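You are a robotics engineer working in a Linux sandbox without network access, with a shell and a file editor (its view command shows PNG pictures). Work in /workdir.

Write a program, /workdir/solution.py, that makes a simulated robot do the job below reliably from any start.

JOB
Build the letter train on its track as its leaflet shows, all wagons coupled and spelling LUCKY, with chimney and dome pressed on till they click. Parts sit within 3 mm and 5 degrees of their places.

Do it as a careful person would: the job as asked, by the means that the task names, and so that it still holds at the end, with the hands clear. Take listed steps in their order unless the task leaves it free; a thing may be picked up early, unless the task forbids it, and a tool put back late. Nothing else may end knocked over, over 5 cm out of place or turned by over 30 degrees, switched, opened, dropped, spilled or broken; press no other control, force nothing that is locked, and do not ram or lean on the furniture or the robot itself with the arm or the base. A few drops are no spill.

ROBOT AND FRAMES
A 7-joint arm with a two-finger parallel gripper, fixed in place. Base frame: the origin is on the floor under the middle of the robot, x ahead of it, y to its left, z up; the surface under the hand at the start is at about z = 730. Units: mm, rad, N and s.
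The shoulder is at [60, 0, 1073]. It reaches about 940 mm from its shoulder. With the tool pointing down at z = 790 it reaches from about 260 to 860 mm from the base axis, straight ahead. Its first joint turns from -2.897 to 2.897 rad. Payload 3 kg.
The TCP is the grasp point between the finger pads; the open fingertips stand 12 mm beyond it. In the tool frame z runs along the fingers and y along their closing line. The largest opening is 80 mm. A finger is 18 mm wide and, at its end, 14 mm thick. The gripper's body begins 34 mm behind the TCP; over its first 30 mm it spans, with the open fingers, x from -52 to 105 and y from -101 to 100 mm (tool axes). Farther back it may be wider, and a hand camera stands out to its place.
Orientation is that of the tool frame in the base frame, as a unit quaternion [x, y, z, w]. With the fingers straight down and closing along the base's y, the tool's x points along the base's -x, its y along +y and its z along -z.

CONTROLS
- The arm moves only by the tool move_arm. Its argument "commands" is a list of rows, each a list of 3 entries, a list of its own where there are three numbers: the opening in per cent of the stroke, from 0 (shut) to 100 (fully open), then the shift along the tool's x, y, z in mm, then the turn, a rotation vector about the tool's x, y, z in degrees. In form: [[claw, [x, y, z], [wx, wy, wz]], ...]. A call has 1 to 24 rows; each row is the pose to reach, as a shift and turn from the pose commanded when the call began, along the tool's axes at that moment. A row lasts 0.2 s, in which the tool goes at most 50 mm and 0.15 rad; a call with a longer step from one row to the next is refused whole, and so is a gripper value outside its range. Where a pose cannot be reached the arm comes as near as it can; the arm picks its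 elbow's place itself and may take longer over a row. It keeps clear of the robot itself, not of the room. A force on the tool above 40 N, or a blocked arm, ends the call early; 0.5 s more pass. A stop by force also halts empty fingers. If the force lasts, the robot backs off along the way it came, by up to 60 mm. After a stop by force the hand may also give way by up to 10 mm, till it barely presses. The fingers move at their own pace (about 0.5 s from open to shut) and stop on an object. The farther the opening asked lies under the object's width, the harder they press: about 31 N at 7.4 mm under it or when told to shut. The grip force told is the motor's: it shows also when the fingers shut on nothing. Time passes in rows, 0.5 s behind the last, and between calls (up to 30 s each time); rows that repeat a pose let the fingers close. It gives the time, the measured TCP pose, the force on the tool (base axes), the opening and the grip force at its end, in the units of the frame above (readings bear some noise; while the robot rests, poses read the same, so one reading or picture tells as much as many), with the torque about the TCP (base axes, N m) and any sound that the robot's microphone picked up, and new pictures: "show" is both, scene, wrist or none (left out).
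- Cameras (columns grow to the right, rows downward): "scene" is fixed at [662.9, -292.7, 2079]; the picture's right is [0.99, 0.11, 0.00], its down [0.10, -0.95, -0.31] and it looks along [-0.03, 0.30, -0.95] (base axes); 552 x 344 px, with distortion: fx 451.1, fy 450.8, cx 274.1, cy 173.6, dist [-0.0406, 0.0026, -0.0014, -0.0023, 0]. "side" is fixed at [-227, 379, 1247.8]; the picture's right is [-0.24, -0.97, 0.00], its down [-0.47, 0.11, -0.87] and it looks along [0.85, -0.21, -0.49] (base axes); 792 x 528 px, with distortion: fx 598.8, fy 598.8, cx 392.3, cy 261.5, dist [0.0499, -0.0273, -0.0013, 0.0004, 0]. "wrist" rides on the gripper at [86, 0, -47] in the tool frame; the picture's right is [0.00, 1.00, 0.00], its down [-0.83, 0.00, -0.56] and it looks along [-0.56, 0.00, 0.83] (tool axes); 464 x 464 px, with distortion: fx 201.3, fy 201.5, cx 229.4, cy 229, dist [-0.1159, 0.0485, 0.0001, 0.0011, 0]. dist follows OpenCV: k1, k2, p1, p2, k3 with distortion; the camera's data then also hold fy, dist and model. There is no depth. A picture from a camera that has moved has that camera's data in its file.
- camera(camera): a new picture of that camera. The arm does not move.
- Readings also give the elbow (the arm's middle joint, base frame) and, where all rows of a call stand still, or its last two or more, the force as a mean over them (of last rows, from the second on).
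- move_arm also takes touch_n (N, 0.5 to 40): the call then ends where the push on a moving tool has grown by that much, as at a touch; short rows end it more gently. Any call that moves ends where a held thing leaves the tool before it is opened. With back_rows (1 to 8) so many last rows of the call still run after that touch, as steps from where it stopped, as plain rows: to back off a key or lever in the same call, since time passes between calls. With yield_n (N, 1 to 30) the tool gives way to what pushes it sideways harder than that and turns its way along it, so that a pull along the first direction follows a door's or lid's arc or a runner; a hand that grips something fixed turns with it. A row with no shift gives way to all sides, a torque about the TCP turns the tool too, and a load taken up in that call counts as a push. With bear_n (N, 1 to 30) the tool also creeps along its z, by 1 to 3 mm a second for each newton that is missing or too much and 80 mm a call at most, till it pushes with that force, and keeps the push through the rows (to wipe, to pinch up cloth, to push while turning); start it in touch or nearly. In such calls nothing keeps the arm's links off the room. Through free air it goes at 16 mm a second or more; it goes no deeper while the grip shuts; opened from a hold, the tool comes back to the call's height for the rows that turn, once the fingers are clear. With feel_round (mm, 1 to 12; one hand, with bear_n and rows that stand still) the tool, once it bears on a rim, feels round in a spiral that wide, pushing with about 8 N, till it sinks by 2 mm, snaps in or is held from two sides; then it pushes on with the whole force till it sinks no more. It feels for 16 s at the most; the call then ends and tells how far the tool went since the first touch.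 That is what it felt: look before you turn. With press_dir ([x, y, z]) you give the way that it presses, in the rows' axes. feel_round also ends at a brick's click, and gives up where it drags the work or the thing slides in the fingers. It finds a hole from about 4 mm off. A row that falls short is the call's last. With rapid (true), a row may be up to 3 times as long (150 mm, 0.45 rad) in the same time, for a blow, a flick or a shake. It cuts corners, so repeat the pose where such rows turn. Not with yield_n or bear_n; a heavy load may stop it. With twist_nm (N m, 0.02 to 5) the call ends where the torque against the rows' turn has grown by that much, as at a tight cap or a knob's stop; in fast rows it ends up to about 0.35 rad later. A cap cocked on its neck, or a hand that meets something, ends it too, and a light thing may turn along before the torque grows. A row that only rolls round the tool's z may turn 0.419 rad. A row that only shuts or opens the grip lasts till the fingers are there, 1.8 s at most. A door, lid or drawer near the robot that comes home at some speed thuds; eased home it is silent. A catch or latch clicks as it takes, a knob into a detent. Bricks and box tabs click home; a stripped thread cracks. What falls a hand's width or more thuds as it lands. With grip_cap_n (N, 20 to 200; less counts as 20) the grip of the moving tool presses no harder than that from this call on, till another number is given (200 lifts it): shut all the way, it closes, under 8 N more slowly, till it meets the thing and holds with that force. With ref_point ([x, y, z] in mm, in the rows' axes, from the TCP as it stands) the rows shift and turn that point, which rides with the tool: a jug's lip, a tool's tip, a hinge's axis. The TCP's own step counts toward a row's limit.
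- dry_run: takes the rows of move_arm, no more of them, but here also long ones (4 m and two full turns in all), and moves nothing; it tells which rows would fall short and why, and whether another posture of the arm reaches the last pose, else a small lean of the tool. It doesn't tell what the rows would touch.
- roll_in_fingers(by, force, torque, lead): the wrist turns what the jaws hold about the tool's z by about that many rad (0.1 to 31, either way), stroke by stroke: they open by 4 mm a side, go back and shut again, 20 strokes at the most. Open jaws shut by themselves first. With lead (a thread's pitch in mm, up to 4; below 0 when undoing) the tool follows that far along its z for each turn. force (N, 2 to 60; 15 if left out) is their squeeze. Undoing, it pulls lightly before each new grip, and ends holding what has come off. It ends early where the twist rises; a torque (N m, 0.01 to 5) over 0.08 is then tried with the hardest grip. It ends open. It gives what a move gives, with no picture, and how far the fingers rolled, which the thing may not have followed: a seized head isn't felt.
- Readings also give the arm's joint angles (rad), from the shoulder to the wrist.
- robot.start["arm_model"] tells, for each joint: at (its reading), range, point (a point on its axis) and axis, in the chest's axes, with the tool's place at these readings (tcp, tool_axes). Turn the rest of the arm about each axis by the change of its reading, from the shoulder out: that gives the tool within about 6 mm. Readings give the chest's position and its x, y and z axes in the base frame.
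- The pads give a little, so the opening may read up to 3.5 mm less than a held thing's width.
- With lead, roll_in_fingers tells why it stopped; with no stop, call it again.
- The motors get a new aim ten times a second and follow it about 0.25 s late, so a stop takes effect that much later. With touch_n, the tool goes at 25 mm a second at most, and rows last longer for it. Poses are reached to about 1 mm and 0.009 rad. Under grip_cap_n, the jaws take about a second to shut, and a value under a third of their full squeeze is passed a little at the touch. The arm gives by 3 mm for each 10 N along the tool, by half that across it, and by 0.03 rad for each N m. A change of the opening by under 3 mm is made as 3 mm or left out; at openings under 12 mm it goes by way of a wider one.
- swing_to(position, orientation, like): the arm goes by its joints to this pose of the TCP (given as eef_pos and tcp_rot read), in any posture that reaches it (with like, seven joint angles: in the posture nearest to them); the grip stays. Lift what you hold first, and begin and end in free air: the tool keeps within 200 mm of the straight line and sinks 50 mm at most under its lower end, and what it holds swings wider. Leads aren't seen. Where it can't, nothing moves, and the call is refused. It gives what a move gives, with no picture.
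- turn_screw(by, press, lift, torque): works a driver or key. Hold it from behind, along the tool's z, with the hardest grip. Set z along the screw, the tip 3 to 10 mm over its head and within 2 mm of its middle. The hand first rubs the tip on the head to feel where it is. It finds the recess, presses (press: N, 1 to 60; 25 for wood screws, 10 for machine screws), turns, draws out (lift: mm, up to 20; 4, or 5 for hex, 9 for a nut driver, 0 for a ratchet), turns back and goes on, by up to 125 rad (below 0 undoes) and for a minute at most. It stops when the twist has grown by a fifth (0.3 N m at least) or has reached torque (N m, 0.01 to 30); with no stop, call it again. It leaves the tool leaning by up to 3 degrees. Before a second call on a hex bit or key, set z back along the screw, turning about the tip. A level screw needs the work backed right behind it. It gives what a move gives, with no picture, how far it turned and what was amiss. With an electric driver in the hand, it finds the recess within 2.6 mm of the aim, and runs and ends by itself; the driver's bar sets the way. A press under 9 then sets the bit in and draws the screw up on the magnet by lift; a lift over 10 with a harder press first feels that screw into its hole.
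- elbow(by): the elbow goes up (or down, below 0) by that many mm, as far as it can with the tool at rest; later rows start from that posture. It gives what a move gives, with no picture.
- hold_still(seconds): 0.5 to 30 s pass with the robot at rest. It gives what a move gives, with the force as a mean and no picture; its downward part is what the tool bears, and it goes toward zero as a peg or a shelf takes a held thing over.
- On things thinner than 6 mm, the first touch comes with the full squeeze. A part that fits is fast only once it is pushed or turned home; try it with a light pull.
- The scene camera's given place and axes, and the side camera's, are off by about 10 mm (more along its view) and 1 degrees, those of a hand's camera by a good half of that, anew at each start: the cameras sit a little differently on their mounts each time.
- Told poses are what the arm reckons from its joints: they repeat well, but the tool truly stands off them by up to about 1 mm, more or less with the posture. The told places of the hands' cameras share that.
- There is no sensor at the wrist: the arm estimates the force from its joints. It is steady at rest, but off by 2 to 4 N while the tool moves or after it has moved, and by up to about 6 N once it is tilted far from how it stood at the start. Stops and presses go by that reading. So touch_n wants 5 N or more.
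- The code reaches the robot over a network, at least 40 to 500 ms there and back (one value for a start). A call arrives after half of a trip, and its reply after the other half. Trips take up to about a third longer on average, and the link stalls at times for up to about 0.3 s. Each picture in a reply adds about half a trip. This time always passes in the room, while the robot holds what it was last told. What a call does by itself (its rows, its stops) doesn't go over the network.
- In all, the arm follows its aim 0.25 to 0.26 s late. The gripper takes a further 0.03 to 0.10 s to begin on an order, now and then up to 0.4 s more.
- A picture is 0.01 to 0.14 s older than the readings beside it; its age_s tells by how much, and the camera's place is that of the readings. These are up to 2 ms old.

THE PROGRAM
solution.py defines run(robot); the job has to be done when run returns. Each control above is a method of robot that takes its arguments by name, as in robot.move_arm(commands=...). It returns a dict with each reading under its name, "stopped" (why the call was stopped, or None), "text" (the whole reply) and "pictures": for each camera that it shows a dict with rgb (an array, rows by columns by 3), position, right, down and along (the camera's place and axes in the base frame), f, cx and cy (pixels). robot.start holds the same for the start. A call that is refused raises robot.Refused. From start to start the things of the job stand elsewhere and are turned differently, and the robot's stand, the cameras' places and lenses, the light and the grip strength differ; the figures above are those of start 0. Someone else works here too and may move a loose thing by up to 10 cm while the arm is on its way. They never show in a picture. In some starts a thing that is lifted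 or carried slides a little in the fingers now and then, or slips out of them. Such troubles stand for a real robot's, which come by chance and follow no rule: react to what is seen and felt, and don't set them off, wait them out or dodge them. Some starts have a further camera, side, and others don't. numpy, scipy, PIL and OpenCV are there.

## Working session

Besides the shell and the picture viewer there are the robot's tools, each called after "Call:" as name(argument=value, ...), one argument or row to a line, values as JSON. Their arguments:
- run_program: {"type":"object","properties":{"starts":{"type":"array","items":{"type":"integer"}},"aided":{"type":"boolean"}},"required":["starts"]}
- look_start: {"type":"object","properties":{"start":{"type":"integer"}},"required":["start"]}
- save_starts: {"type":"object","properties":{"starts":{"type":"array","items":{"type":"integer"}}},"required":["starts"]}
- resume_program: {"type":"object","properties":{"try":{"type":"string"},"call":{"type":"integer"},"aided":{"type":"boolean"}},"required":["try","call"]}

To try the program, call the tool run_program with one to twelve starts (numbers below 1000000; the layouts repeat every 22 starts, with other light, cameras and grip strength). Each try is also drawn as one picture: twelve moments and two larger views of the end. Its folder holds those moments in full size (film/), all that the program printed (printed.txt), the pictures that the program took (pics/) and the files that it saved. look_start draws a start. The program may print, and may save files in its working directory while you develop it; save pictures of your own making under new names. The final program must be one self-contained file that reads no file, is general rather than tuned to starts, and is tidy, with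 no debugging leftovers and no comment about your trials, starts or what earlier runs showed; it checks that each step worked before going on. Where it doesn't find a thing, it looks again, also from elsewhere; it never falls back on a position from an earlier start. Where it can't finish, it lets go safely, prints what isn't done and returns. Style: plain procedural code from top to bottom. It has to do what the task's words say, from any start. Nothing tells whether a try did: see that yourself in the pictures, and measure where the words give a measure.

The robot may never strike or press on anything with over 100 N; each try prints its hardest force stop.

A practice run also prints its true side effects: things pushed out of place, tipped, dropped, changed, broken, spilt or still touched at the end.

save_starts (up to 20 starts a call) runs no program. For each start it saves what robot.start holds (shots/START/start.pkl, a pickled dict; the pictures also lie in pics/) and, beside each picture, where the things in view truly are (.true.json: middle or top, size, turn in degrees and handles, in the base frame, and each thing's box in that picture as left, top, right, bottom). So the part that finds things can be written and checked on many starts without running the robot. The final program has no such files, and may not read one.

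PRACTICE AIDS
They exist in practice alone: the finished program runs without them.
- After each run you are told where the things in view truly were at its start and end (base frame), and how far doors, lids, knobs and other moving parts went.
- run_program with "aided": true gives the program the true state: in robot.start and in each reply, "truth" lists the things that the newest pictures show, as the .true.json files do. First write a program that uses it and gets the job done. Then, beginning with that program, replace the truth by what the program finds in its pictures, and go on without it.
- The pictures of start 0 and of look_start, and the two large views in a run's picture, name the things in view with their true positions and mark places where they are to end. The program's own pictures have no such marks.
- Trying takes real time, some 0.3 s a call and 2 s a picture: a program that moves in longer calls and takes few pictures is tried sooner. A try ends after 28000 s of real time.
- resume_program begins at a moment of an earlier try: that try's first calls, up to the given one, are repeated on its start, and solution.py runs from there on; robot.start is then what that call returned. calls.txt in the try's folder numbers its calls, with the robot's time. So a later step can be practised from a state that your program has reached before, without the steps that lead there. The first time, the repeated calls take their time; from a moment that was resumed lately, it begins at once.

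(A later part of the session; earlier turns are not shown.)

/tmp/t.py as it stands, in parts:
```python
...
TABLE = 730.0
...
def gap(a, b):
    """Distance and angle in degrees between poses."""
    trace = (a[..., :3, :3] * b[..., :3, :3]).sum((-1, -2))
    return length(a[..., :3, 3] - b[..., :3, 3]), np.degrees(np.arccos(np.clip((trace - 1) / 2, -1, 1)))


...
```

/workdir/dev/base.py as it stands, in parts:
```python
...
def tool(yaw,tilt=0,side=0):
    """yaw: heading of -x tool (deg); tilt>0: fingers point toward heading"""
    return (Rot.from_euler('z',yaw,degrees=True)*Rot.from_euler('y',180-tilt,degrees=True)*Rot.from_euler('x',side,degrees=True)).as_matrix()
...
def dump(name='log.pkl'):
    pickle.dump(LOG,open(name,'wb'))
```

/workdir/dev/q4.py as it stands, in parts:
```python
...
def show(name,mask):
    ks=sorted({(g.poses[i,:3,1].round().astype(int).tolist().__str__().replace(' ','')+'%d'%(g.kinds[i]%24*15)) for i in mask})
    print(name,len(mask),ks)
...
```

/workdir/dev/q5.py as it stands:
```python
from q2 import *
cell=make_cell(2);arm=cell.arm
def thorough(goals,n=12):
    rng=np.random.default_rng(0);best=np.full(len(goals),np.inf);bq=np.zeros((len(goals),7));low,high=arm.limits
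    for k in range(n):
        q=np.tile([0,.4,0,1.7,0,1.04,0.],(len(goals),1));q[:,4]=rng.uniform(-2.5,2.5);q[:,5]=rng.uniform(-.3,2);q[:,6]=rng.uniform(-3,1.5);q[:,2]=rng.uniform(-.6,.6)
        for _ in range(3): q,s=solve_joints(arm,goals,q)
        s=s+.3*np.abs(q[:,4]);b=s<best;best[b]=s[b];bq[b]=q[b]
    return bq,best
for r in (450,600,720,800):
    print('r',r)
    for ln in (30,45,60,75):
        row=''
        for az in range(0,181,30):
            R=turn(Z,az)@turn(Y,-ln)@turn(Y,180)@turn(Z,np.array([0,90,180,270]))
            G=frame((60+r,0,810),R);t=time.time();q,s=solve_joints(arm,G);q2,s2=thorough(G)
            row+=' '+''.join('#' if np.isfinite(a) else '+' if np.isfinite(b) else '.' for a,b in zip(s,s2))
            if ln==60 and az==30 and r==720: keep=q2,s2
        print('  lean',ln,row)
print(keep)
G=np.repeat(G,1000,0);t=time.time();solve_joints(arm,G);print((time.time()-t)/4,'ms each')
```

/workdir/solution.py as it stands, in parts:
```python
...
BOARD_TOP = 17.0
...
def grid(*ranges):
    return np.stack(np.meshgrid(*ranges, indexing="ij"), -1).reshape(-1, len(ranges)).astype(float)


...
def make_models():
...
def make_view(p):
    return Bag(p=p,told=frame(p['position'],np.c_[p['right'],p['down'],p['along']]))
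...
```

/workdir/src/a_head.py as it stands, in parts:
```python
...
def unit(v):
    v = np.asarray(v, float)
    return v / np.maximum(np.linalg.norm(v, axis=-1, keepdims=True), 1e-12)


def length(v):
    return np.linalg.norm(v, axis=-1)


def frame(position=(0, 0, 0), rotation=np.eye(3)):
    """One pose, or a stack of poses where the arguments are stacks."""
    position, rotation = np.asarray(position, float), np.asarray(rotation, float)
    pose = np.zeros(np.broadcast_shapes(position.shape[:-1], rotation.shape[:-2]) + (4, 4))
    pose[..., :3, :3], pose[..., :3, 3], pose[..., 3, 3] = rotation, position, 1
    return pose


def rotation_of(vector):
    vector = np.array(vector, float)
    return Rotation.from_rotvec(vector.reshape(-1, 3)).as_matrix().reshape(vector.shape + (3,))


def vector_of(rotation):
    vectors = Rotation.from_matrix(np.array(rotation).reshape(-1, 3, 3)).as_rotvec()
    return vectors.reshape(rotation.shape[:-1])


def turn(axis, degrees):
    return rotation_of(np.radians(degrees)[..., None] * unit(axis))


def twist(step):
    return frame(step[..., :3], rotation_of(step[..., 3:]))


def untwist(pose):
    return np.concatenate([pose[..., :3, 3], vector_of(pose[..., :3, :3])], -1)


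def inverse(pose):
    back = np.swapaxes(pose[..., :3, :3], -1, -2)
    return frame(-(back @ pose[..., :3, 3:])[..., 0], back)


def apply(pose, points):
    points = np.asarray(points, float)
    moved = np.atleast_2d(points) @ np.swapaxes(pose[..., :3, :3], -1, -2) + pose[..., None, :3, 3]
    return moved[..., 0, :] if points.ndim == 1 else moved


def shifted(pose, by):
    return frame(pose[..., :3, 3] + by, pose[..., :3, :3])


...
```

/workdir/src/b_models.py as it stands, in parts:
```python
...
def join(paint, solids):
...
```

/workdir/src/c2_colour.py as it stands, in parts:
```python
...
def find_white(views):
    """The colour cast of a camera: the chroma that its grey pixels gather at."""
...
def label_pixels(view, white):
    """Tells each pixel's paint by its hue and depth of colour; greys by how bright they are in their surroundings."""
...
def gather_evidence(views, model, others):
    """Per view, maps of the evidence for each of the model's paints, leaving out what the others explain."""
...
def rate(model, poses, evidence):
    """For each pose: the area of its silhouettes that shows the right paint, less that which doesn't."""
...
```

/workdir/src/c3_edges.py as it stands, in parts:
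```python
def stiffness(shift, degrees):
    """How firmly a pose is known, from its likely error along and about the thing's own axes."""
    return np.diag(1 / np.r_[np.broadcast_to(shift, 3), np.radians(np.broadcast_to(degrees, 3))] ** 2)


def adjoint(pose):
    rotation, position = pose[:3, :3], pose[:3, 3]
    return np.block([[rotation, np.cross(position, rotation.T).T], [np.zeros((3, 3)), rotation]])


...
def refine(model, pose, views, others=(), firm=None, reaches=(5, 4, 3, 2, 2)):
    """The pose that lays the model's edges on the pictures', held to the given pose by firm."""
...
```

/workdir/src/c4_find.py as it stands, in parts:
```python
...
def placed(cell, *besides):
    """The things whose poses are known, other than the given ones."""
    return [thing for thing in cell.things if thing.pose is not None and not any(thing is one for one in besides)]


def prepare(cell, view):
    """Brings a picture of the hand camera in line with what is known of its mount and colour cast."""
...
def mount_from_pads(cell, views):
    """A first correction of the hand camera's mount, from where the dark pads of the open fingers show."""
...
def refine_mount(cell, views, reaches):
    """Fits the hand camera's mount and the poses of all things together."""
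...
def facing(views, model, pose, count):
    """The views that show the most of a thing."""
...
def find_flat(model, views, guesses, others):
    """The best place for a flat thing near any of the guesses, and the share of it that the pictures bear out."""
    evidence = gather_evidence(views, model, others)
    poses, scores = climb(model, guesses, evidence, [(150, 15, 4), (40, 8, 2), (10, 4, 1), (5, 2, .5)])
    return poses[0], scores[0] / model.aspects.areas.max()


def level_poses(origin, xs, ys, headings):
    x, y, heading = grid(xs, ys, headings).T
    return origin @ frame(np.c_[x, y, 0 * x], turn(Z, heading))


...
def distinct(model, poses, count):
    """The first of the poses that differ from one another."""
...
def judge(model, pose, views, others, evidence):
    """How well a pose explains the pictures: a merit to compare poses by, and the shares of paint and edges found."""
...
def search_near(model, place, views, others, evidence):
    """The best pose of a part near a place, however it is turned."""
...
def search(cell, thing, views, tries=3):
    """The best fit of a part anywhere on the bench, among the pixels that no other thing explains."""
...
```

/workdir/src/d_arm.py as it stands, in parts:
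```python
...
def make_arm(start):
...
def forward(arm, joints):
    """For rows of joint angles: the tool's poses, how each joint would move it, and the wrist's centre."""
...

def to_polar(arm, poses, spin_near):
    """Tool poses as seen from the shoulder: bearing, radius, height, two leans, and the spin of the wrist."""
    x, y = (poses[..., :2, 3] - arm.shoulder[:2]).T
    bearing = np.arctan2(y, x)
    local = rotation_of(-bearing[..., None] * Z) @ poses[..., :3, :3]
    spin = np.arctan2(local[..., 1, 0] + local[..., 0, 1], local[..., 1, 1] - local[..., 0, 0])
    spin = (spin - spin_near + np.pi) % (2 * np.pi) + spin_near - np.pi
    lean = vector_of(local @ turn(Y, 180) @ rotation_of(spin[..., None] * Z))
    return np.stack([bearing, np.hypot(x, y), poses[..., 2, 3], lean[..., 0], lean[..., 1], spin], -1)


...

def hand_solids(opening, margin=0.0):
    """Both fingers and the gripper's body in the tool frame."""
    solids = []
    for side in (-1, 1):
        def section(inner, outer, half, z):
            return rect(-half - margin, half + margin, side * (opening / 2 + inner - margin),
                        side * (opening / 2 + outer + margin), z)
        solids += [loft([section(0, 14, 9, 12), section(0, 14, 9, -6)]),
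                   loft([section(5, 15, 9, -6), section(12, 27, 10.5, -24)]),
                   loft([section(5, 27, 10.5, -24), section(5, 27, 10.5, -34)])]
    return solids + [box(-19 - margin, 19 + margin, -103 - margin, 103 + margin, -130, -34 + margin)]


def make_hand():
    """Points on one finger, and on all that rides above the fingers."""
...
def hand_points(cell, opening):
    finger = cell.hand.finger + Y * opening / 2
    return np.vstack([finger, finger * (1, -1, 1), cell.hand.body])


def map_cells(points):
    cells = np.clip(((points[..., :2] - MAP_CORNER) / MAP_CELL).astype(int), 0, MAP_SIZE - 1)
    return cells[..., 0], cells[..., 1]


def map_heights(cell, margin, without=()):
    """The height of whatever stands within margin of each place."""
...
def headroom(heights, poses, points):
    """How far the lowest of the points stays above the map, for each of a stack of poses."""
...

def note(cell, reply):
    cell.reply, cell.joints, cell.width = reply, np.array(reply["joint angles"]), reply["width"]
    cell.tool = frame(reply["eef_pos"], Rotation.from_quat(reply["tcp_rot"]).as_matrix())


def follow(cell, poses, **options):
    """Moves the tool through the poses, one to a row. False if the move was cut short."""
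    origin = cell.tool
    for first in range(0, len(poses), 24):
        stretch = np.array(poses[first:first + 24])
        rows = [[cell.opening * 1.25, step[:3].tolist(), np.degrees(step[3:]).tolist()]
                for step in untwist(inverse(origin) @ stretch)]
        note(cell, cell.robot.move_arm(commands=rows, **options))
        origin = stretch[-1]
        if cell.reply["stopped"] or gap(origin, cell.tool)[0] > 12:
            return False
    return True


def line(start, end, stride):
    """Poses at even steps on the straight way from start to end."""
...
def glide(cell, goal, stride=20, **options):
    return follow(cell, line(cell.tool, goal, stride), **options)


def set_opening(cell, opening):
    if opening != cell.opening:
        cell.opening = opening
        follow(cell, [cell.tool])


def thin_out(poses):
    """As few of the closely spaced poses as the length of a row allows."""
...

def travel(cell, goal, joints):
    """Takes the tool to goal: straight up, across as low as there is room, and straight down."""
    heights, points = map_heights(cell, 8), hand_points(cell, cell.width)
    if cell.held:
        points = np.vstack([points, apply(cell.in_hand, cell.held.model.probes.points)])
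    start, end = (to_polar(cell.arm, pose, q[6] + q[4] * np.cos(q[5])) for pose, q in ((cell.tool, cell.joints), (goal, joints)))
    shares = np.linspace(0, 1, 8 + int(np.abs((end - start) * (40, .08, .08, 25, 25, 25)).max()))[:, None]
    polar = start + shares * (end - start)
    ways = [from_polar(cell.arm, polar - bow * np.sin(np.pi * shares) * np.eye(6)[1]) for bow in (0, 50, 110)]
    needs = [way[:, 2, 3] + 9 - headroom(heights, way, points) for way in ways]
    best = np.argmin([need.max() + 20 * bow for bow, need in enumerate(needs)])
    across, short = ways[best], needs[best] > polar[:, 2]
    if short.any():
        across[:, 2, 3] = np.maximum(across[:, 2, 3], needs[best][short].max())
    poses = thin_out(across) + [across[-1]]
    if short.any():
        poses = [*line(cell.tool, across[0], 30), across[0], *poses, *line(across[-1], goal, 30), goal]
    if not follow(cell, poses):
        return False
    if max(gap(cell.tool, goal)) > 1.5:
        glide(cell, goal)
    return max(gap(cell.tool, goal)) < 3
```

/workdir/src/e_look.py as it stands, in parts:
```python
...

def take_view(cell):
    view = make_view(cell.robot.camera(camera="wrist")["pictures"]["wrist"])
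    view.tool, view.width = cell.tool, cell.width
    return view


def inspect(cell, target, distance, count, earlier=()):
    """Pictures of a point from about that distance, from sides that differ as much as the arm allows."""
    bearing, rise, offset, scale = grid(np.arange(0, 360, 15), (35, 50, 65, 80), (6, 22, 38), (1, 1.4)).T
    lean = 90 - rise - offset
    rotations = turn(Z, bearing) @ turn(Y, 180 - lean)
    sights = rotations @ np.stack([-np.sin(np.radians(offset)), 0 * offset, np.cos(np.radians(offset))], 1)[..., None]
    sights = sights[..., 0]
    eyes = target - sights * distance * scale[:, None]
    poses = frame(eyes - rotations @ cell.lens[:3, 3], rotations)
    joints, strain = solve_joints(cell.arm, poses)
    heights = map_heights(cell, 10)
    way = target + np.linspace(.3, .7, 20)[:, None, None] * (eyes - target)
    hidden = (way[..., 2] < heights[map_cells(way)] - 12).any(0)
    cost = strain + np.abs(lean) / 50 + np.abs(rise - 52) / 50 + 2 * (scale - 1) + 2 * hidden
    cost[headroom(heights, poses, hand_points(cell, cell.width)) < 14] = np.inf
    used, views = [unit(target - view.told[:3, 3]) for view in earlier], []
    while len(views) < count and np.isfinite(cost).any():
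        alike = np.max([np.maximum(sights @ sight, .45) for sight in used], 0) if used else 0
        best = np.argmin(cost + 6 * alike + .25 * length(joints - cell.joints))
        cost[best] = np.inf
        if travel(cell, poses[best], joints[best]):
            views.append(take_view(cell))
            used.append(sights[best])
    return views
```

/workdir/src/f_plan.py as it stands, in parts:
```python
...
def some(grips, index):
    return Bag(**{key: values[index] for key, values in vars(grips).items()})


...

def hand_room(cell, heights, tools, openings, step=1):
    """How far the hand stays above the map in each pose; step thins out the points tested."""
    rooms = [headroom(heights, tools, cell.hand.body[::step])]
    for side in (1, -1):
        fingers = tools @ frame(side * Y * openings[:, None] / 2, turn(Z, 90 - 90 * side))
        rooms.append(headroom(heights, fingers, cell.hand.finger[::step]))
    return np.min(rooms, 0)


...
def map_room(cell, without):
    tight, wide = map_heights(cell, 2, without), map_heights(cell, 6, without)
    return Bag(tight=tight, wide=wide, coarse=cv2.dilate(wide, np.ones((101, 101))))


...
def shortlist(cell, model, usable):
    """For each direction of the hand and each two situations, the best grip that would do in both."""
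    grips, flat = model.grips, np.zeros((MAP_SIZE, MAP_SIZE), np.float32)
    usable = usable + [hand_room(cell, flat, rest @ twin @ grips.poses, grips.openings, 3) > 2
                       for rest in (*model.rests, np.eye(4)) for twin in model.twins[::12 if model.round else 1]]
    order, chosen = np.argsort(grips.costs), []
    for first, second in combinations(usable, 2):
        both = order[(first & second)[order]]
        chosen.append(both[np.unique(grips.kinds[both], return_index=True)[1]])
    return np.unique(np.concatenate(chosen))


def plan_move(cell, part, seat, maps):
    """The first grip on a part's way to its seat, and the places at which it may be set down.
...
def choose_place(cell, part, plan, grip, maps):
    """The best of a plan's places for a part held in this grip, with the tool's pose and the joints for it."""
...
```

```bash
cd /workdir && python - <<'E'
p='src/d_arm.py';s=open(p).read()
a=s.index("def to_polar");b=s.index("def hand_solids")
s=s[:a]+'''def converge(arm, goals, joints):
    """Joint angles for a stack of tool poses, found from a guess; and a strain that is inf where there are none."""
    low, high = arm.limits
    damping = np.diag([1e-4, 1e-4, .1, 1e-4, .005, 1e-4, 1e-4])
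    for _ in range(20):
        tools, rates, _ = forward(arm, joints)
        miss = np.c_[(goals[:, :3, 3] - tools[:, :3, 3]) / 300,
                     vector_of(goals[:, :3, :3] @ np.swapaxes(tools[:, :3, :3], 1, 2))]
        step = np.linalg.solve(rates @ np.swapaxes(rates, 1, 2) + damping, rates @ miss[..., None])[..., 0]
        joints = joints + step / np.maximum(np.abs(step).max(1, keepdims=True) / .5, 1)
        joints[:, 3] = np.maximum(joints[:, 3], .62)
    joints[:, 6] = (joints[:, 6] - low[6]) % (2 * np.pi) + low[6]
    spare = np.minimum(joints - low, high - joints).min(1)
    strain = (4 * np.maximum(1 - joints[:, 3], 0) + 4 * np.maximum(.4 - spare, 0) + 1.5 * np.abs(joints[:, 2])
              + .3 * np.abs(joints[:, 4]) + 2 * np.maximum(.3 - np.abs(joints[:, 5]), 0))
    return joints, np.where((length(miss) < .003) & (spare > .1), strain, np.inf)


def solve_joints(arm, goals):
    """Elbow-up joint angles for a stack of tool poses, and their strain."""
    wrists = goals[:, :3, 3] - 207 * goals[:, :3, 2] - arm.shoulder
    bearing = np.arctan2(wrists[:, 1], wrists[:, 0])
    local = rotation_of(-bearing[:, None] * Z) @ goals[:, :3, :3]
    spin = np.arctan2(local[:, 1, 0] + local[:, 0, 1], local[:, 1, 1] - local[:, 0, 0])
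    roll = np.arctan2(local[:, 1, 2], -local[:, :, 2] @ unit((1, 0, .55)))
    guess = np.tile([0, .4, 0, 1.7, 0, 1.04, 0], (len(goals), 1))
    guess[:, 0], guess[:, 6] = bearing, spin
    joints, strain = converge(arm, goals, guess)
    again = np.flatnonzero((strain > 1) & (goals[:, 2, 2] > -.94))
    guess[:, 4], guess[:, 5], guess[:, 6] = roll, .6, spin - .8 * roll
    other, other_strain = converge(arm, goals[again], guess[again])
    better = other_strain < strain[again]
    joints[again[better]], strain[again[better]] = other[better], other_strain[better]
    return joints, strain


'''+s[b:]
a=s.index("def travel")
s=s[:a]+'''def carried_points(cell):
    """Points on the hand and on what it holds, in the tool frame."""
    load = [apply(cell.in_hand, cell.held.model.probes.points)] if cell.held else []
    return np.vstack([hand_points(cell, cell.width)] + load)


def route(cell, goal, joints):
    """Poses from here to goal: straight up, across as low as there is room, and straight down."""
    heights, points = map_heights(cell, 9), carried_points(cell)
    shares = np.linspace(0, 1, 8 + int(np.abs(joints - cell.joints) @ (50, 50, 50, 40, 25, 25, 20)))[:, None]
    way = forward(cell.arm, cell.joints + shares * (joints - cell.joints))[0]
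    misses = untwist(inverse(way[[0, -1]]) @ (cell.tool, goal))
    way = way @ twist(misses[0] + shares * (misses[1] - misses[0]))
    inward = unit((cell.arm.shoulder - way[:, :3, 3]) * (1, 1, 0)) * np.sin(np.pi * shares)
    ways = [shifted(way, bow * inward) for bow in (0, 50, 110)]
    needs = [way[:, 2, 3] + 9 - headroom(heights, way, points) for way in ways]
    best = np.argmin([need.max() + 20 * bow for bow, need in enumerate(needs)])
    across, short = ways[best], needs[best] > way[:, 2, 3]
    if not short.any():
        return thin_out(across) + [goal]
    across[:, 2, 3] = np.maximum(across[:, 2, 3], needs[best][short].max())
    return [*line(cell.tool, across[0], 30), across[0], *thin_out(across), across[-1], *line(across[-1], goal, 30), goal]


def travel(cell, goal, joints):
    """Takes the tool to goal. Where the arm's posture is in the way, it changes posture high above."""
    held = cell.held
    for attempt in range(2):
        follow(cell, route(cell, goal, joints))
        if cell.held is not held or length(cell.reply["contact_force"]) > 20:
            return False
        if gap(cell.tool, goal)[0] < 5 and gap(cell.tool, goal)[1] < 2:
            return True
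        if attempt == 0:
            glide(cell, shifted(cell.tool, Z * max(TABLE + 230 - cell.tool[2, 3], 10)))
            above = shifted(goal, Z * max(TABLE + 230 - goal[2, 3], 10))
            try:
                note(cell, cell.robot.swing_to(position=above[:3, 3].tolist(), like=joints.tolist(),
                                               orientation=Rotation.from_matrix(above[:3, :3]).as_quat().tolist()))
            except cell.robot.Refused:
                break
    return False


def settle(cell, goal, point, within):
    """Corrects the tool's pose till a point that rides with it is within that distance of where goal puts it."""
    for _ in range(4):
        if length(apply(cell.tool, point) - apply(goal, point)) < within and gap(cell.tool, goal)[1] < .7:
            break
        glide(cell, goal, 8)


'''
s=s.replace('''    cell.tool = frame(reply["eef_pos"], Rotation.from_quat(reply["tcp_rot"]).as_matrix())
''','''    cell.tool = frame(reply["eef_pos"], Rotation.from_quat(reply["tcp_rot"]).as_matrix())
    if cell.held and cell.width < 4:
        cell.held.known, cell.held = False, None
    if cell.held:
        cell.held.pose = cell.tool @ cell.in_hand
''')
open(p,'w').write(s)
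p='src/f_plan.py';s=open(p).read()
s=s.replace('''    rooms = [headroom(heights, tools, cell.hand.body[::step])]
    for side in (1, -1):
        fingers = tools @ frame(side * Y * openings[:, None] / 2, turn(Z, 90 - 90 * side))
        rooms.append(headroom(heights, fingers, cell.hand.finger[::step]))
    return np.min(rooms, 0)
''','''    return np.minimum(finger_room(cell, heights, tools, openings, step), headroom(heights, tools, cell.hand.body[::step]))
''')
s=s.replace('''def hand_room(''','''def finger_room(cell, heights, tools, openings, step):
    fingers = [tools @ frame(side * Y * openings[:, None] / 2, turn(Z, 90 - 90 * side)) for side in (1, -1)]
    return np.minimum(*(headroom(heights, finger, cell.hand.finger[::step]) for finger in fingers))


def hand_room(''')
s=s.replace("usable + [hand_room(cell, flat,","usable + [finger_room(cell, flat,")
open(p,'w').write(s)
p='dev/q5.py';s=open(p).read()
s=s.replace("q,s=solve_joints(arm,goals,q)","q,s=converge(arm,goals,q)");open(p,'w').write(s)
E
cd dev; python q5.py | head -20; export OMP_NUM_THREADS=1 OPENBLAS_NUM_THREADS=1; (python q2.py 0 1 2 3 5 6 7 > /tmp/o1 2>&1 &  python q2.py 9 10 13 18 20 21 >/tmp/o2 2>&1; wait); cat /tmp/o1 /tmp/o2
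```

```text
r 450
  lean 30  +++. ###+ ###+ ###. ###+ #### ####
  lean 45  .... #### ###. ###+ #### #### ####
  lean 60  .... #### #### #### #### #### ####
  lean 75  .... #### #### #### #### #### ####
r 600
  lean 30  #### #### ###+ ###+ ###. #### ####
  lean 45  +++. ###+ ###. ###. ###+ #### ####
  lean 60  .... #### ###. ###. ###. ###+ ....
  lean 75  .... #### ###. ###. ###. .... ....
r 720
  lean 30  #### #### #### ###+ ###. .... ....
  lean 45  #### ###. ###+ ###+ .... .... ....
  lean 60  .... ###+ ###. ###. .... .... ....
  lean 75  .... #### ###. ###. .... .... ....
r 800
  lean 30  #### ##+# #### .... .... .... ....
  lean 45  #### #### #### .... .... .... ....
  lean 60  +++. ###. ###. .... .... .... ....
  lean 75  .... ###+ ###. .... .... .... ....
0 14 s chimney:y22/59(7) dome:y1/0(4)
1 8 s chimney:y7/8(13)>[0.1]y53/30(7) dome:y1/0(3)
2 11 s chimney:FAIL dome:y2/0(3) C:FAIL
3 13 s wagon:x5/29(11)>[1.0]y0/0(3) wagon:y33t15/60(20)>[1.0]y15/15(3) chimney:y53/30(7) dome:y1/0(3)
5 11 s wagon:FAIL chimney:FAIL dome:y0/0(3)
6 14 s wagon:x11/15(11)>[1.0]y14/14(3) chimney:y23/59(7) dome:y2/0(3) Y:x2/0(14)>[-0.0]x60/29(8)
7 12 s wagon:y29/30(12)>[1.0]y14/15(4) roof:FAIL chimney:y14/30(5) dome:y1/0(3)
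9 23 s wagon:y14t15/15(7) wagon:y30t15/29(15)>[1.0]y0/0(3) chimney:y6/74(8) dome:y0/0(4) U:x28t30/29(21)>[-0.0]x45/45(7)
10 13 s chimney:y22/59(7) dome:y0/0(4) C:FAIL
13 20 s wagon:y24/0(11)>[1.0]y30/29(5) wagon:FAIL chimney:FAIL dome:y0/0(3) Y:x31/0(16)>[-0.0]x60/30(9)
18 15 s boiler:x4/5(10)>[0.4]x54/14(5) chimney:y21/60(7) dome:FAIL L:x28/75(16)>[slot]y15/14(3)
20 14 s wagon:y38t15/29(10) chimney:y21/60(8) dome:FAIL Y:x34/0(15)>[-0.0]x60/30(8)
21 13 s wagon:y30t15/29(9) chimney:y22/60(7) dome:FAIL K:FAIL
```

```bash
cd /workdir && python - <<'E'
p='src/d_arm.py';s=open(p).read()
s=s.replace("        cell.held.known, cell.held = False, None\n","        lose(cell.held)\n        cell.held = None\n")
s=s.replace("def note(cell, reply):","def lose(thing):\n    thing.last_seen, thing.pose, thing.seated = apply(thing.pose, thing.model.middle), None, False\n\n\ndef note(cell, reply):")
s=s.replace('''    origin = cell.tool
    for first''','''    origin, held = cell.tool, cell.held
    for first''').replace('''if cell.reply["stopped"] or gap(origin, cell.tool)[0] > 12:''','''if cell.reply["stopped"] or cell.held is not held or gap(origin, cell.tool)[0] > 12:''')
open(p,'w').write(s)
p='src/e_look.py';s=open(p).read()
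s=s.replace('''    view.tool, view.width = cell.tool, cell.width
    return view
''','''    view.width = cell.width
    return prepare(cell, view)
''')
s=s.replace("hand_points(cell, cell.width)) < 14]","carried_points(cell)) < 14]")
s=s.replace('''    while len(views) < count and np.isfinite(cost).any():
''','''    for _ in range(count + 3):
        if len(views) == count or not np.isfinite(cost).any():
            break
''')
s+='''def parts_of(cell):
    return [thing for thing in cell.things if not thing.model.flat]


def middle_of(thing):
    return apply(thing.pose, thing.model.middle)


def is_sound(fit):
    return fit is not None and fit.paint > .15 and fit.edges > .45


def refit(cell, thing, views, firm=None, reaches=(5, 4, 3, 2, 2)):
    """A fit of a thing about where it is thought to be; None if the views don't show that place."""
    model, others = thing.model, placed(cell, thing)
    views = facing(views, model, thing.pose, 6)
    if views:
        pose = refine(model, thing.pose, views, others, firm, reaches)
        return judge(model, pose, views, others, gather_evidence(views, model, others))


def update(cell, thing, views, firm=None):
    """Corrects a thing's pose from the views; False if they don't bear it out."""
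    fit = refit(cell, thing, views, firm)
    if is_sound(fit):
        thing.pose = fit.pose
    return is_sound(fit)


def examine(cell, part):
    """Takes close pictures of a part and finds anew how it lies; it is lost if it isn't there."""
    model, others, place = part.model, placed(cell, part), middle_of(part)
    set_opening(cell, 80)
    views = inspect(cell, place, 105 + model.radius, 3)
    fits = [refit(cell, part, views), search_near(model, place, views, others, gather_evidence(views, model, others))]
    fit = max(filter(None, fits), key=lambda fit: fit.merit, default=None)
    if is_sound(fit):
        part.pose = fit.pose
    else:
        lose(part)
    return is_sound(fit)


def find_bench(cell):
    """The track's rough place, as a frame that has the robot on its -y side. None if no picture shows it."""
    span = np.arange(-900, 901, 40)
    guesses = level_poses(frame(Z * TABLE), span, span, np.arange(0, 360, 12))
    guesses = guesses[np.abs(length(guesses[:, :2, 3]) - 600) < 330]
    pictures = list(cell.robot.start["pictures"].values())
    for bearing in (40, -10, -60, 90, None):
        views = [make_view(picture) for picture in pictures]
        for view in views:
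            view.hidden = np.zeros(view.image.shape[:2], bool)
            label_pixels(view, find_white([view]))
        pose, share = find_flat(cell.models["track"], views, guesses, [])
        if share > .13:
            return pose @ frame(rotation=turn(Z, 180 * (apply(inverse(pose), cell.arm.shoulder)[1] > 0)))
        if bearing is not None:
            lookout = frame(rotation=turn(Z, bearing)) @ frame((430, 0, 1150), turn(Y, 180) @ turn(Z, 180))
            travel(cell, lookout, solve_joints(cell.arm, lookout[None])[0][0])
            pictures = [cell.robot.camera(camera=name)["pictures"][name] for name in ("scene", "wrist")]


def tour(cell, stations):
    """Pictures of these (x, y) of the bench."""
    return [view for x, y in stations for view in inspect(cell, apply(cell.bench, (x, y, 25)), 260, 3)]


def find_furniture(cell, views):
    """Finds the track, the two boards and the leaflet. False if one of them doesn't show."""
    for name, xs, ys, headings in (
            ("track", np.arange(-140, 141, 20), np.arange(-120, 121, 20), (-12, 0, 12, 168, 180, 192)),
            ("engine board", np.arange(-560, -100, 25), np.arange(-300, -80, 25), np.arange(-18, 19, 6)),
            ("letter board", np.arange(-100, 380, 25), np.arange(-300, -80, 25), np.arange(-18, 19, 6)),
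            ("leaflet", np.arange(-300, 301, 25), np.arange(20, 260, 20), np.arange(-18, 19, 6))):
        thing = named(cell, name)[0]
        model, others = thing.model, placed(cell, thing)
        pose, share = find_flat(model, views, level_poses(cell.bench, xs, ys, headings), others)
        thing.pose = refine(model, pose, facing(views, model, pose, 8), others, LEVEL, (8, 6, 4, 3))
        if share < (.02 if name == "leaflet" else .08):
            return False
    return True


def take_stock(cell, views):
    """Drops the poses that the views speak against, and searches them for every part that is missing."""
    for part in parts_of(cell):
        if part.pose is not None and part is not cell.held:
            fit = refit(cell, part, views)
            if fit and fit.shown > .3 and fit.paint < 0 and fit.edges < .45:
                lose(part)
    for part in parts_of(cell):
        if part.pose is None:
            fit = search(cell, part, views)
            if fit and fit.edges > .2 and fit.merit > 0:
                part.pose, part.doubtful = fit.pose, fit.edges < .55 or fit.paint < .3
    for part in parts_of(cell):
        if part.pose is not None and part.doubtful:
            part.doubtful = False
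            examine(cell, part)


def survey(cell):
    """Finds all things, and learns how the hand camera sits. False if the track can't be found."""
    cell.bench = find_bench(cell)
    if cell.bench is None:
        return False
    things = cell.things
    cell.things = [Bag(model=cell.models["leaflet"], pose=cell.bench @ frame((x, 60, 0))) for x in (-200, 200)]
    cell.things += [Bag(model=join_slab(), pose=cell.bench @ frame((x, y, 0))) for x, y in grid((-400, 0, 400), [-150])]
    views = tour(cell, STATIONS[:5])
    cell.things = things
    cell.white, cell.mount = find_white(views), mount_from_pads(cell, views)
    if not find_furniture(cell, [prepare(cell, view) for view in views]):
        return False
    refine_mount(cell, views, (5, 4, 3, 3, 2, 2))
    take_stock(cell, [prepare(cell, view) for view in views])
    return True


def join_slab():
    return Bag(skin=Bag(points=grid(np.arange(-200, 200, 8), np.arange(-220, 220, 8), [80])), paint=None)


def look_for(cell, part):
    """Looks for a lost part: around where it was last seen, then all over the bench and beyond. True if found."""
    set_opening(cell, 80)
    stations = list(STATIONS)
    if part.last_seen is not None:
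        last = apply(inverse(cell.bench), part.last_seen)[:2]
        stations = [last] + sorted(stations, key=lambda station: length(station - last))
    for station in stations:
        take_stock(cell, tour(cell, [station]))
        if part.pose is not None:
            return True
    return False


def named(cell, name):
    return [thing for thing in cell.things if thing.name == name]


'''
s=s.replace("def take_view(cell):","""STATIONS = np.array([(-440, -150), (-235, -150), (-30, -150), (175, -150), (380, -150), (540, -120), (400, 20),
                     (130, 0), (-130, 0), (-400, 20), (-600, -150)])


def take_view(cell):""")
open(p,'w').write(s)
E
cat > src/g_work.py <<'E'
# ---------------------------------------------------------------- picking and placing

def standoff(model, grip):
    """How far the tool must draw back from a grip till the fingertips are clear of the part."""
    return 24 - apply(inverse(grip), model.corners)[:, 2].min()


def see_in_hand(cell, view):
    """Finds how the held part sits between the fingers; False if the picture doesn't show it there."""
    part, lever = cell.held, adjoint(cell.in_hand)
    firm, loose = (lever.T @ stiffness(*errors) @ lever for errors in (((.8, .8, .8), (1, 2, 1)), ((4, .8, 4), (3, 12, 3))))
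    fits = [refit(cell, part, [view], firm), refit(cell, part, [view], loose, (10, 8, 6, 4, 3, 2, 2))]
    if None in fits or max(fit.edges for fit in fits) < .55:
        model, others = part.model, placed(cell, part)
        evidence = gather_evidence([view], model, others)
        x, z, pitch = grid(np.arange(-12, 13, 3), np.arange(-6, 19, 3), np.arange(-60, 61, 10)).T
        poses = cell.tool @ frame(np.c_[x, 0 * x, z], turn(Y, pitch)) @ cell.in_hand
        for pose in distinct(model, poses[np.argsort(-rate(model, poses, evidence))[:100]], 6):
            fits.append(judge(model, refine(model, pose, [view], others, loose), [view], others, evidence))
    fit = max(filter(None, fits), key=lambda fit: fit.merit * (1.05 if fit is fits[0] else 1), default=None)
    if is_sound(fit):
        part.pose, cell.in_hand = fit.pose, inverse(cell.tool) @ fit.pose
    return is_sound(fit)


def pick(cell, part, plan):
    """Grips a part as planned and lifts it a little. False if that didn't work."""
    grip, tool = plan.grip.poses[0], plan.pick.tools
    back = frame(-Z * standoff(part.model, grip))
    if not travel(cell, tool @ back, plan.pick.joints):
        cell.shunned.append(tool)
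        return False
    before = part.pose
    if not update(cell, part, [take_view(cell)], stiffness(1, 1)) or gap(before, part.pose)[0] > 5:
        return False
    tool = part.pose @ inverse(before) @ tool
    cell.opening = float(plan.pick.openings)
    glide(cell, tool @ back, 8)
    settle(cell, tool @ back, -back[:3, 3], .6)
    arrived = glide(cell, tool, 4, touch_n=8)
    if arrived:
        settle(cell, tool, Z * 0, .6)
        set_opening(cell, 0)
    if not arrived or abs(cell.width - plan.grip.widths[0]) > 5 + plan.pick.openings - plan.grip.openings[0]:
        cell.shunned.append(tool)
        set_opening(cell, float(plan.pick.openings))
        glide(cell, tool @ back, 10)
        return False
    cell.in_hand = inverse(cell.tool) @ tool @ inverse(grip)
    cell.in_hand[1, 3] = inverse(grip)[1, 3]
    cell.held, part.seated = part, False
    glide(cell, shifted(cell.tool, Z * 25), 5)
    return cell.held is part


def let_go(cell, opening):
    """Opens the fingers and draws them back from the part."""
    back = standoff(cell.held.model, inverse(cell.in_hand))
    cell.held = None
    set_opening(cell, float(opening))
    glide(cell, cell.tool @ frame(-Z * back), 8)


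def aim_at(place):
    """The pose that a part is to take; a wagon's ring has to meet the pin of the vehicle ahead."""
    pose, ahead = place.base.pose @ place.offset, getattr(place.asked, "ahead", None)
    if ahead is None:
        return pose
    pin = apply(inverse(pose) @ ahead.pose, (ahead.model.high[0] - 4.8, 0, 0))
    miss = (pin + 37 * X) * (1, 1, 0)
    return pose @ frame(miss - np.clip(miss, -.2, .2))


def lower_onto(cell, place):
    """Carries the held part over its place, lines it up by sight and lowers it. True once it is down."""
    part, ahead = cell.held, getattr(place.asked, "ahead", None)
    if not travel(cell, shifted(aim_at(place) @ inverse(cell.in_hand), Z * (place.entry + 14)), place.joints):
        return False
    for offset in np.array([(0, 0, 0), (0, 0, 0), (1, 0, 0), (-1, 0, 0), (0, 1, 0), (0, -1, 0)]):
        view, before = take_view(cell), cell.in_hand
        if not see_in_hand(cell, view) or gap(before, cell.in_hand)[0] > 4 or gap(before, cell.in_hand)[1] > 8:
            return False
        for guide in filter(None, (place.base, ahead)):
            firm = stiffness((1, 1, .6), (.15, .1, .2)) if guide.model.flat else stiffness((1.5, 1.5, .7), (.5, .5, 1.5))
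            if not update(cell, guide, [view], firm) and guide.model.paint != BOARD:
                cell.upset = True
                return False
        goal = aim_at(place)
        tool, point = goal @ frame(offset) @ inverse(cell.in_hand), cell.in_hand[:3, 3]
        above = shifted(tool, Z * (place.entry + 3))
        glide(cell, above, 5)
        settle(cell, above, point, .3)
        glide(cell, shifted(tool, Z * -.6), 1.5, touch_n=7)
        if cell.held is not part:
            return False
        if part.pose[2, 3] - goal[2, 3] < (2 if place.entry else 4):
            return True
        glide(cell, shifted(tool, Z * (place.entry + 10)), 5)
        if cell.held is not part:
            return False
    return False


def set_down_anywhere(cell):
    """Lowers the held part onto the nearest free spot of a board, just as it is held, and lets go."""
    part = cell.held
    heights = map_heights(cell, part.model.radius + 10)
    spots = np.vstack([apply(board.pose, grid(np.arange(-120, 121, 20), (-40, -10, 20), [BOARD_TOP]))
                       for board in placed(cell) if board.model.paint == BOARD])
    tools = shifted(cell.tool, spots - middle_of(part))
    tools[:, 2, 3] += 20 - headroom(map_heights(cell, 5), tools, carried_points(cell))
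    joints, strain = solve_joints(cell.arm, tools)
    costs = strain + heights[map_cells(spots)] + tools[:, 2, 3] + length(spots - middle_of(part)) / 100
    if np.isfinite(costs.min()):
        travel(cell, tools[costs.argmin()], joints[costs.argmin()])
    if cell.held:
        room = headroom(map_heights(cell, 2), cell.tool[None], carried_points(cell))[0]
        glide(cell, shifted(cell.tool, -Z * max(room + 1, 0)), 2, touch_n=6)
    if cell.held:
        let_go(cell, min(cell.width + 14, 80))


def move_part(cell, part, plan, maps):
    """Carries out a plan's first move. Gives the place at which the part was set down, or None."""
    if not pick(cell, part, plan):
        return None
    grip = plan.grip
    for _ in range(3):
        if cell.held is None or not see_in_hand(cell, take_view(cell)):
            break
        distance, angle = gap(inverse(cell.in_hand), grip.poses[0])
        if distance > 2 or angle > 5:
            grip = some(grip, [0])
            grip.poses, grip.widths = inverse(cell.in_hand)[None], np.array([cell.width])
            grip.openings = np.minimum(grip.openings + max(cell.width - plan.grip.widths[0], 0), 80)
        place = choose_place(cell, part, plan, grip, maps)
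        if place is None or cell.upset:
            break
        if lower_onto(cell, place):
            let_go(cell, grip.openings[0])
            return place.asked
    if cell.held:
        set_down_anywhere(cell)


def press_home(cell, part, seat):
    """Presses a part down its peg with the shut fingertips. True once it clicks."""
    bearing, lean, spin = grid(np.arange(0, 360, 30), (0, 12, 24, 36), np.arange(0, 360, 30)).T
    rotations = turn(Z, bearing) @ turn(Y, 180 - lean) @ turn(Z, spin)
    top = apply(seat.base.pose @ seat.offset, part.model.high * Z)
    tips = grid((-1, 1), (-1, 1), [1]) * (9, 14, 12)
    sunk = (rotations @ tips.T)[:, 2].min(1) - 12 * rotations[:, 2, 2]
    tools = frame(top - rotations[:, :, 2] * 12 - Z * sunk[:, None] * .6, rotations)
    joints, strain = solve_joints(cell.arm, tools)
    costs = strain + lean / 8 + .1 * length(joints - cell.joints)
    costs[hand_room(cell, map_heights(cell, 4, [part]), tools, 0 * lean) < 4] = np.inf
    best = costs.argmin()
    if not np.isfinite(costs[best]) or not travel(cell, shifted(tools[best], Z * 25), joints[best]):
        return False
    set_opening(cell, 0)
    settle(cell, shifted(tools[best], Z * 25), Z * 12, .5)
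    glide(cell, shifted(tools[best], Z * -1), 2, touch_n=6)
    for _ in range(14):
        if "click" in cell.reply["text"] or cell.reply["contact_force"][2] > 36:
            break
        glide(cell, shifted(cell.tool, -Z), 2)
    clicked = "click" in cell.reply["text"]
    glide(cell, shifted(tools[best], Z * 25), 5)
    return clicked


# ---------------------------------------------------------------- the job

def misfit(part, seat):
    """How far a part is from its seat, in mm and degrees."""
    relative = inverse(seat.base.pose @ seat.offset) @ part.pose
    distance, angle = gap(relative @ part.model.twins, np.eye(4))
    return distance.min(), np.degrees(np.arccos(min(relative[2, 2], 1))) / 3 if part.model.round else angle.min()


def check_seat(cell, part, seat):
    """Looks at a part on its seat from two sides; gives its misfit, or None if it isn't there."""
    set_opening(cell, 80)
    views = inspect(cell, middle_of(part), 110 + part.model.radius, 2)
    base = seat.base
    update(cell, base, views, stiffness((1, 1, .6), (.15, .1, .2)) if base.model.flat else stiffness(1.5, 1))
    return misfit(part, seat) if update(cell, part, views, stiffness(3, 4)) else None


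def fit_part(cell, part, seat):
    """Brings a part to its seat and makes sure that it sits. False if many tries fail."""
    target = Bag(**vars(seat))
    target.offset = seat.offset @ frame(Z * 3.5 * part.model.round)
    for _ in range(10):
        if part.pose is None and not look_for(cell, part):
            return False
        if not examine(cell, part):
            continue
        maps = map_room(cell, [part])
        plan = plan_move(cell, part, target, maps)
        if plan is None:
            return False
        cell.upset = False
        if move_part(cell, part, plan, maps) is not target:
            continue
        if part.model.round:
            press_home(cell, part, seat)
        errors = check_seat(cell, part, seat)
        if errors and errors[0] < 1.8 and errors[1] < 3.5:
            part.seated = True
            return True
    return False


def list_steps(cell):
    """The parts in the leaflet's order, each with its seat: what it sits on, where, and how far it is lowered in."""
    def one(name):
        return named(cell, name)[0]

    def seat(base, x, z, entry, ahead=None):
        return Bag(base=base, offset=frame((x, 0, z)), entry=entry, ahead=ahead)

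    track, chassis, boiler = one("track"), one("chassis"), one("boiler")
    wagons = sorted(named(cell, "wagon"),
                    key=lambda wagon: 999 if wagon.pose is None else apply(inverse(track.pose), middle_of(wagon))[0])
    steps = [(chassis, seat(track, -182, 18.5, 4))]
    steps += [(wagon, seat(track, -85 + 74 * number, 18.5, 8, ahead))
              for number, (ahead, wagon) in enumerate(zip([chassis] + wagons, wagons))]
    steps += [(boiler, seat(chassis, -20, 27.7, 10)), (one("cab"), seat(chassis, 31, 27.7, 10)),
              (one("roof"), seat(one("cab"), 0, 51.7, 8)),
              (one("chimney"), seat(boiler, -18.7, 37.5, 5)), (one("dome"), seat(boiler, 10.3, 37.5, 5))]
    return steps + [(one(name), seat(wagon, 0, 27.7, 10)) for name, wagon in zip("LUCKY", wagons)]


def set_up(robot):
    models = make_models()
    names = ["track", "engine board", "letter board", "leaflet", "chassis", "cab", "L", "boiler", "K",
             *["wagon"] * 5, "Y", "C", "dome", "U", "roof", "chimney"]
    things = [Bag(name=name, model=models[name], pose=None, last_seen=None, seated=False, doubtful=False) for name in names]
    cell = Bag(robot=robot, arm=make_arm(robot.start), hand=make_hand(), models=models, things=things, table=TABLE,
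               held=None, in_hand=None, opening=80, shunned=[], upset=False, mount=np.eye(4), white=np.zeros(2))
    note(cell, robot.start)
    cell.lens = inverse(cell.tool) @ make_view(robot.start["pictures"]["wrist"]).told
    return cell


def run(robot):
    cell = set_up(robot)
    if not survey(cell):
        print("Not done: the track, the boards or the leaflet could not be found.")
        return
    for part, seat in list_steps(cell):
        if not fit_part(cell, part, seat):
            print("Not done:", part.name)
            break
    glide(cell, shifted(cell.tool, Z * 60))
E
cat > dev/z_dev.py <<'E'


# ================================================================ development logging
import time as _time, pickle as _pickle, traceback as _tb
_LOG = open('log.txt', 'w', buffering=1); _D = Bag(depth=0, pics=0, calls=0, cell=None, shots=[], t0=_time.time())
np.set_printoptions(suppress=True, linewidth=200, precision=2)
def _log(*a): print('  ' * _D.depth + ' '.join(str(x) for x in a), file=_LOG)
def _fit(f): return 'None' if f is None else f'm{f.merit:.0f} p{f.paint:.2f} s{f.shown:.2f} e{f.edges:.2f}'
def _d(a, b):
    u = untwist(inverse(a) @ b); return f'{u[:3].round(2)} {np.degrees(u[3:]).round(1)}'
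class _Robot:
    def __init__(s, r): s.r = r; s.start = r.start; s.Refused = r.Refused
    def __getattr__(s, name):
        def call(**k):
            _D.calls += 1; r = getattr(s.r, name)(**k)
            if name == 'camera': _D.pics += 1; return r
            extra = [l for l in r['text'].split('\n') if any(w in l.lower() for w in ('sound', 'click', 'short', 'thud', 'left'))]
            f = np.array(r['contact_force'])
            if r['stopped'] or extra or 'touch_n' in k or name != 'move_arm' or length(f) > 6:
                _log(f"#{_D.calls} t{r['t']:.0f} {name} z{r['eef_pos'][2]} F{f} w{r['width']}", r['stopped'] or '', ' | '.join(extra)[:200])
            return r
        return call
def _save(cell):
    _pickle.dump(dict(things=[(t.name, t.pose) for t in cell.things], mount=cell.mount, white=cell.white, bench=cell.bench, lens=cell.lens), open('cell.pkl', 'wb'))
def _wrap(name, before=None, after=None, indent=True):
    f = globals()[name]
    def g(*a, **k):
        memo = before(*a, **k) if before else None
        _D.depth += indent
        try: r = f(*a, **k)
        finally: _D.depth -= indent
        if after: after(r, memo, *a, **k)
        return r
    globals()[name] = g
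def _shot(r, m, cell):
    _D.shots.append(dict(n=_D.pics, call=_D.calls, told=r.told, width=r.width, mount=cell.mount, tool=cell.tool, held=cell.held and cell.held.name,
        things=[(getattr(t, 'name', None), t.pose) for t in cell.things]))
_wrap('take_view', None, _shot, 0)
_wrap('refit', lambda c, t, *a: t.pose, lambda r, m, c, t, v, *a: None if _D.quiet else _log('refit', t.name, f'pic{_D.pics}x{len(v)}', _fit(r), '' if r is None else _d(m, r.pose)), 0)
_D.quiet = False
_wrap('search', None, lambda r, m, c, t, *a: _log('search', t.name, _fit(r), '' if r is None else (apply(r.pose, t.model.middle).round(), r.pose[2, :3].round(2))), 0)
_wrap('examine', lambda c, p: _log('examine', p.name, f'#{_D.calls}') or p.pose, lambda r, m, c, p: _log(' ->', r, *((middle_of(p).round(1), 'up', p.pose[2, :3].round(2), _d(m, p.pose)) if r else ())))
_lean = lambda t: int(np.degrees(np.arccos(np.clip(-t[2, 2], -1, 1))))
_wrap('plan_move', lambda *a: _time.time(), lambda r, m, c, p, *a: _log('plan', p.name, None if r is None else f'cost {r.cost:.1f} y{r.grip.poses[0,:3,1].round()} z{r.grip.poses[0,:3,2].round(2)} at{r.grip.poses[0,:3,3].round(1)} w{r.grip.widths[0]:.1f} o{r.pick.openings:.0f} lean {_lean(r.pick.tools)} q{r.pick.joints} places {len(r.places)}', f'{_time.time()-m:.1f}s'), 0)
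_wrap('choose_place', None, lambda r, m, c, p, plan, g, *a: _log('place', None if r is None else f'{r.base.name} {r.offset[:3,3].round()} up{r.offset[2,:3].round(1)} lean {_lean(r.base.pose@r.offset@g.poses[0])} q{r.joints}'), 0)
_wrap('pick', lambda c, p, *a: _log('pick', f'#{_D.calls}'), lambda r, m, c, p, plan: _log(' ->', r, 'width', c.width, 'for', plan.grip.widths[0].round(1)))
_wrap('see_in_hand', lambda c, v: c.in_hand, lambda r, m, c, v: _log('in hand', r, _d(inverse(m), inverse(c.in_hand))))
_wrap('lower_onto', lambda c, p: _log('lower', f'#{_D.calls}'), lambda r, m, c, p: _log(' ->', r, _d(aim_at(p), c.held.pose) if c.held else 'empty'))
_wrap('settle', lambda *a: _D.calls, lambda r, m, c, g, p, w: _log(f'settle {_D.calls-m}', (apply(c.tool, p) - apply(g, p)).round(2), gap(c.tool, g)[1].round(2)), 0)
_wrap('travel', None, lambda r, m, c, g, q: None if r and np.abs(c.joints - q).max() < .8 else _log('travel', r, np.round(gap(c.tool, g), 1), 'q', q, 'now', c.joints), 0)
_wrap('check_seat', lambda c, p, s: _log('check', f'#{_D.calls}'), lambda r, m, c, p, s: _log(' ->', r and np.round(r, 2), _d(s.base.pose @ s.offset, p.pose)))
_wrap('fit_part', lambda c, p, s: _log(f"== {p.name} #{_D.calls} t{c.reply['t']:.0f} real {_time.time()-_D.t0:.0f}"), lambda r, m, c, p, s: _log('== done' if r else '== FAILED'))
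_wrap('survey', None, lambda r, m, c: (_log('mount', _d(np.eye(4), c.mount), 'white', c.white, [(t.name, _d(c.bench, t.pose)) for t in c.things[:4] if t.pose is not None]), r and _save(c)))
for _n in ('press_home', 'set_down_anywhere', 'look_for', 'let_go'):
    _wrap(_n, (lambda n: lambda *a: _log(n, f'#{_D.calls}'))(_n), lambda r, *a: r is not None and _log(' ->', r))
_wrap('set_up', None, lambda r, *a: setattr(_D, 'cell', r), 0)
_run = run
def run(robot):
    try: _run(_Robot(robot))
    except Exception:
        _log(_tb.format_exc()); print(_tb.format_exc()[-400:])
    _pickle.dump(_D.shots, open('shots.pkl', 'wb'))
    _log(f"END t{_D.cell.reply['t']:.0f} real {_time.time()-_D.t0:.0f} cpu {_time.process_time():.0f}")
E
cat > build.sh <<'E'
#!/bin/sh
cd /workdir; cat src/*.py > solution.py
for f in "$@"; do cat $f >> solution.py; done
python -c "compile(open('/workdir/solution.py').read(),'s','exec')"
E
chmod +x build.sh; ./build.sh dev/z_dev.py; ls runs/005_start0 runs/005_start0/pics | head -20
```

```text
runs/005_start0:
calls.txt
film
film.png
he.npy
he2.npy
log.pkl
pics
printed.txt
solution.py

runs/005_start0/pics:
000_scene.json
000_scene.png
000_side.json
000_side.png
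000_wrist.json
000_wrist.png
003_wrist.json
003_wrist.png
```

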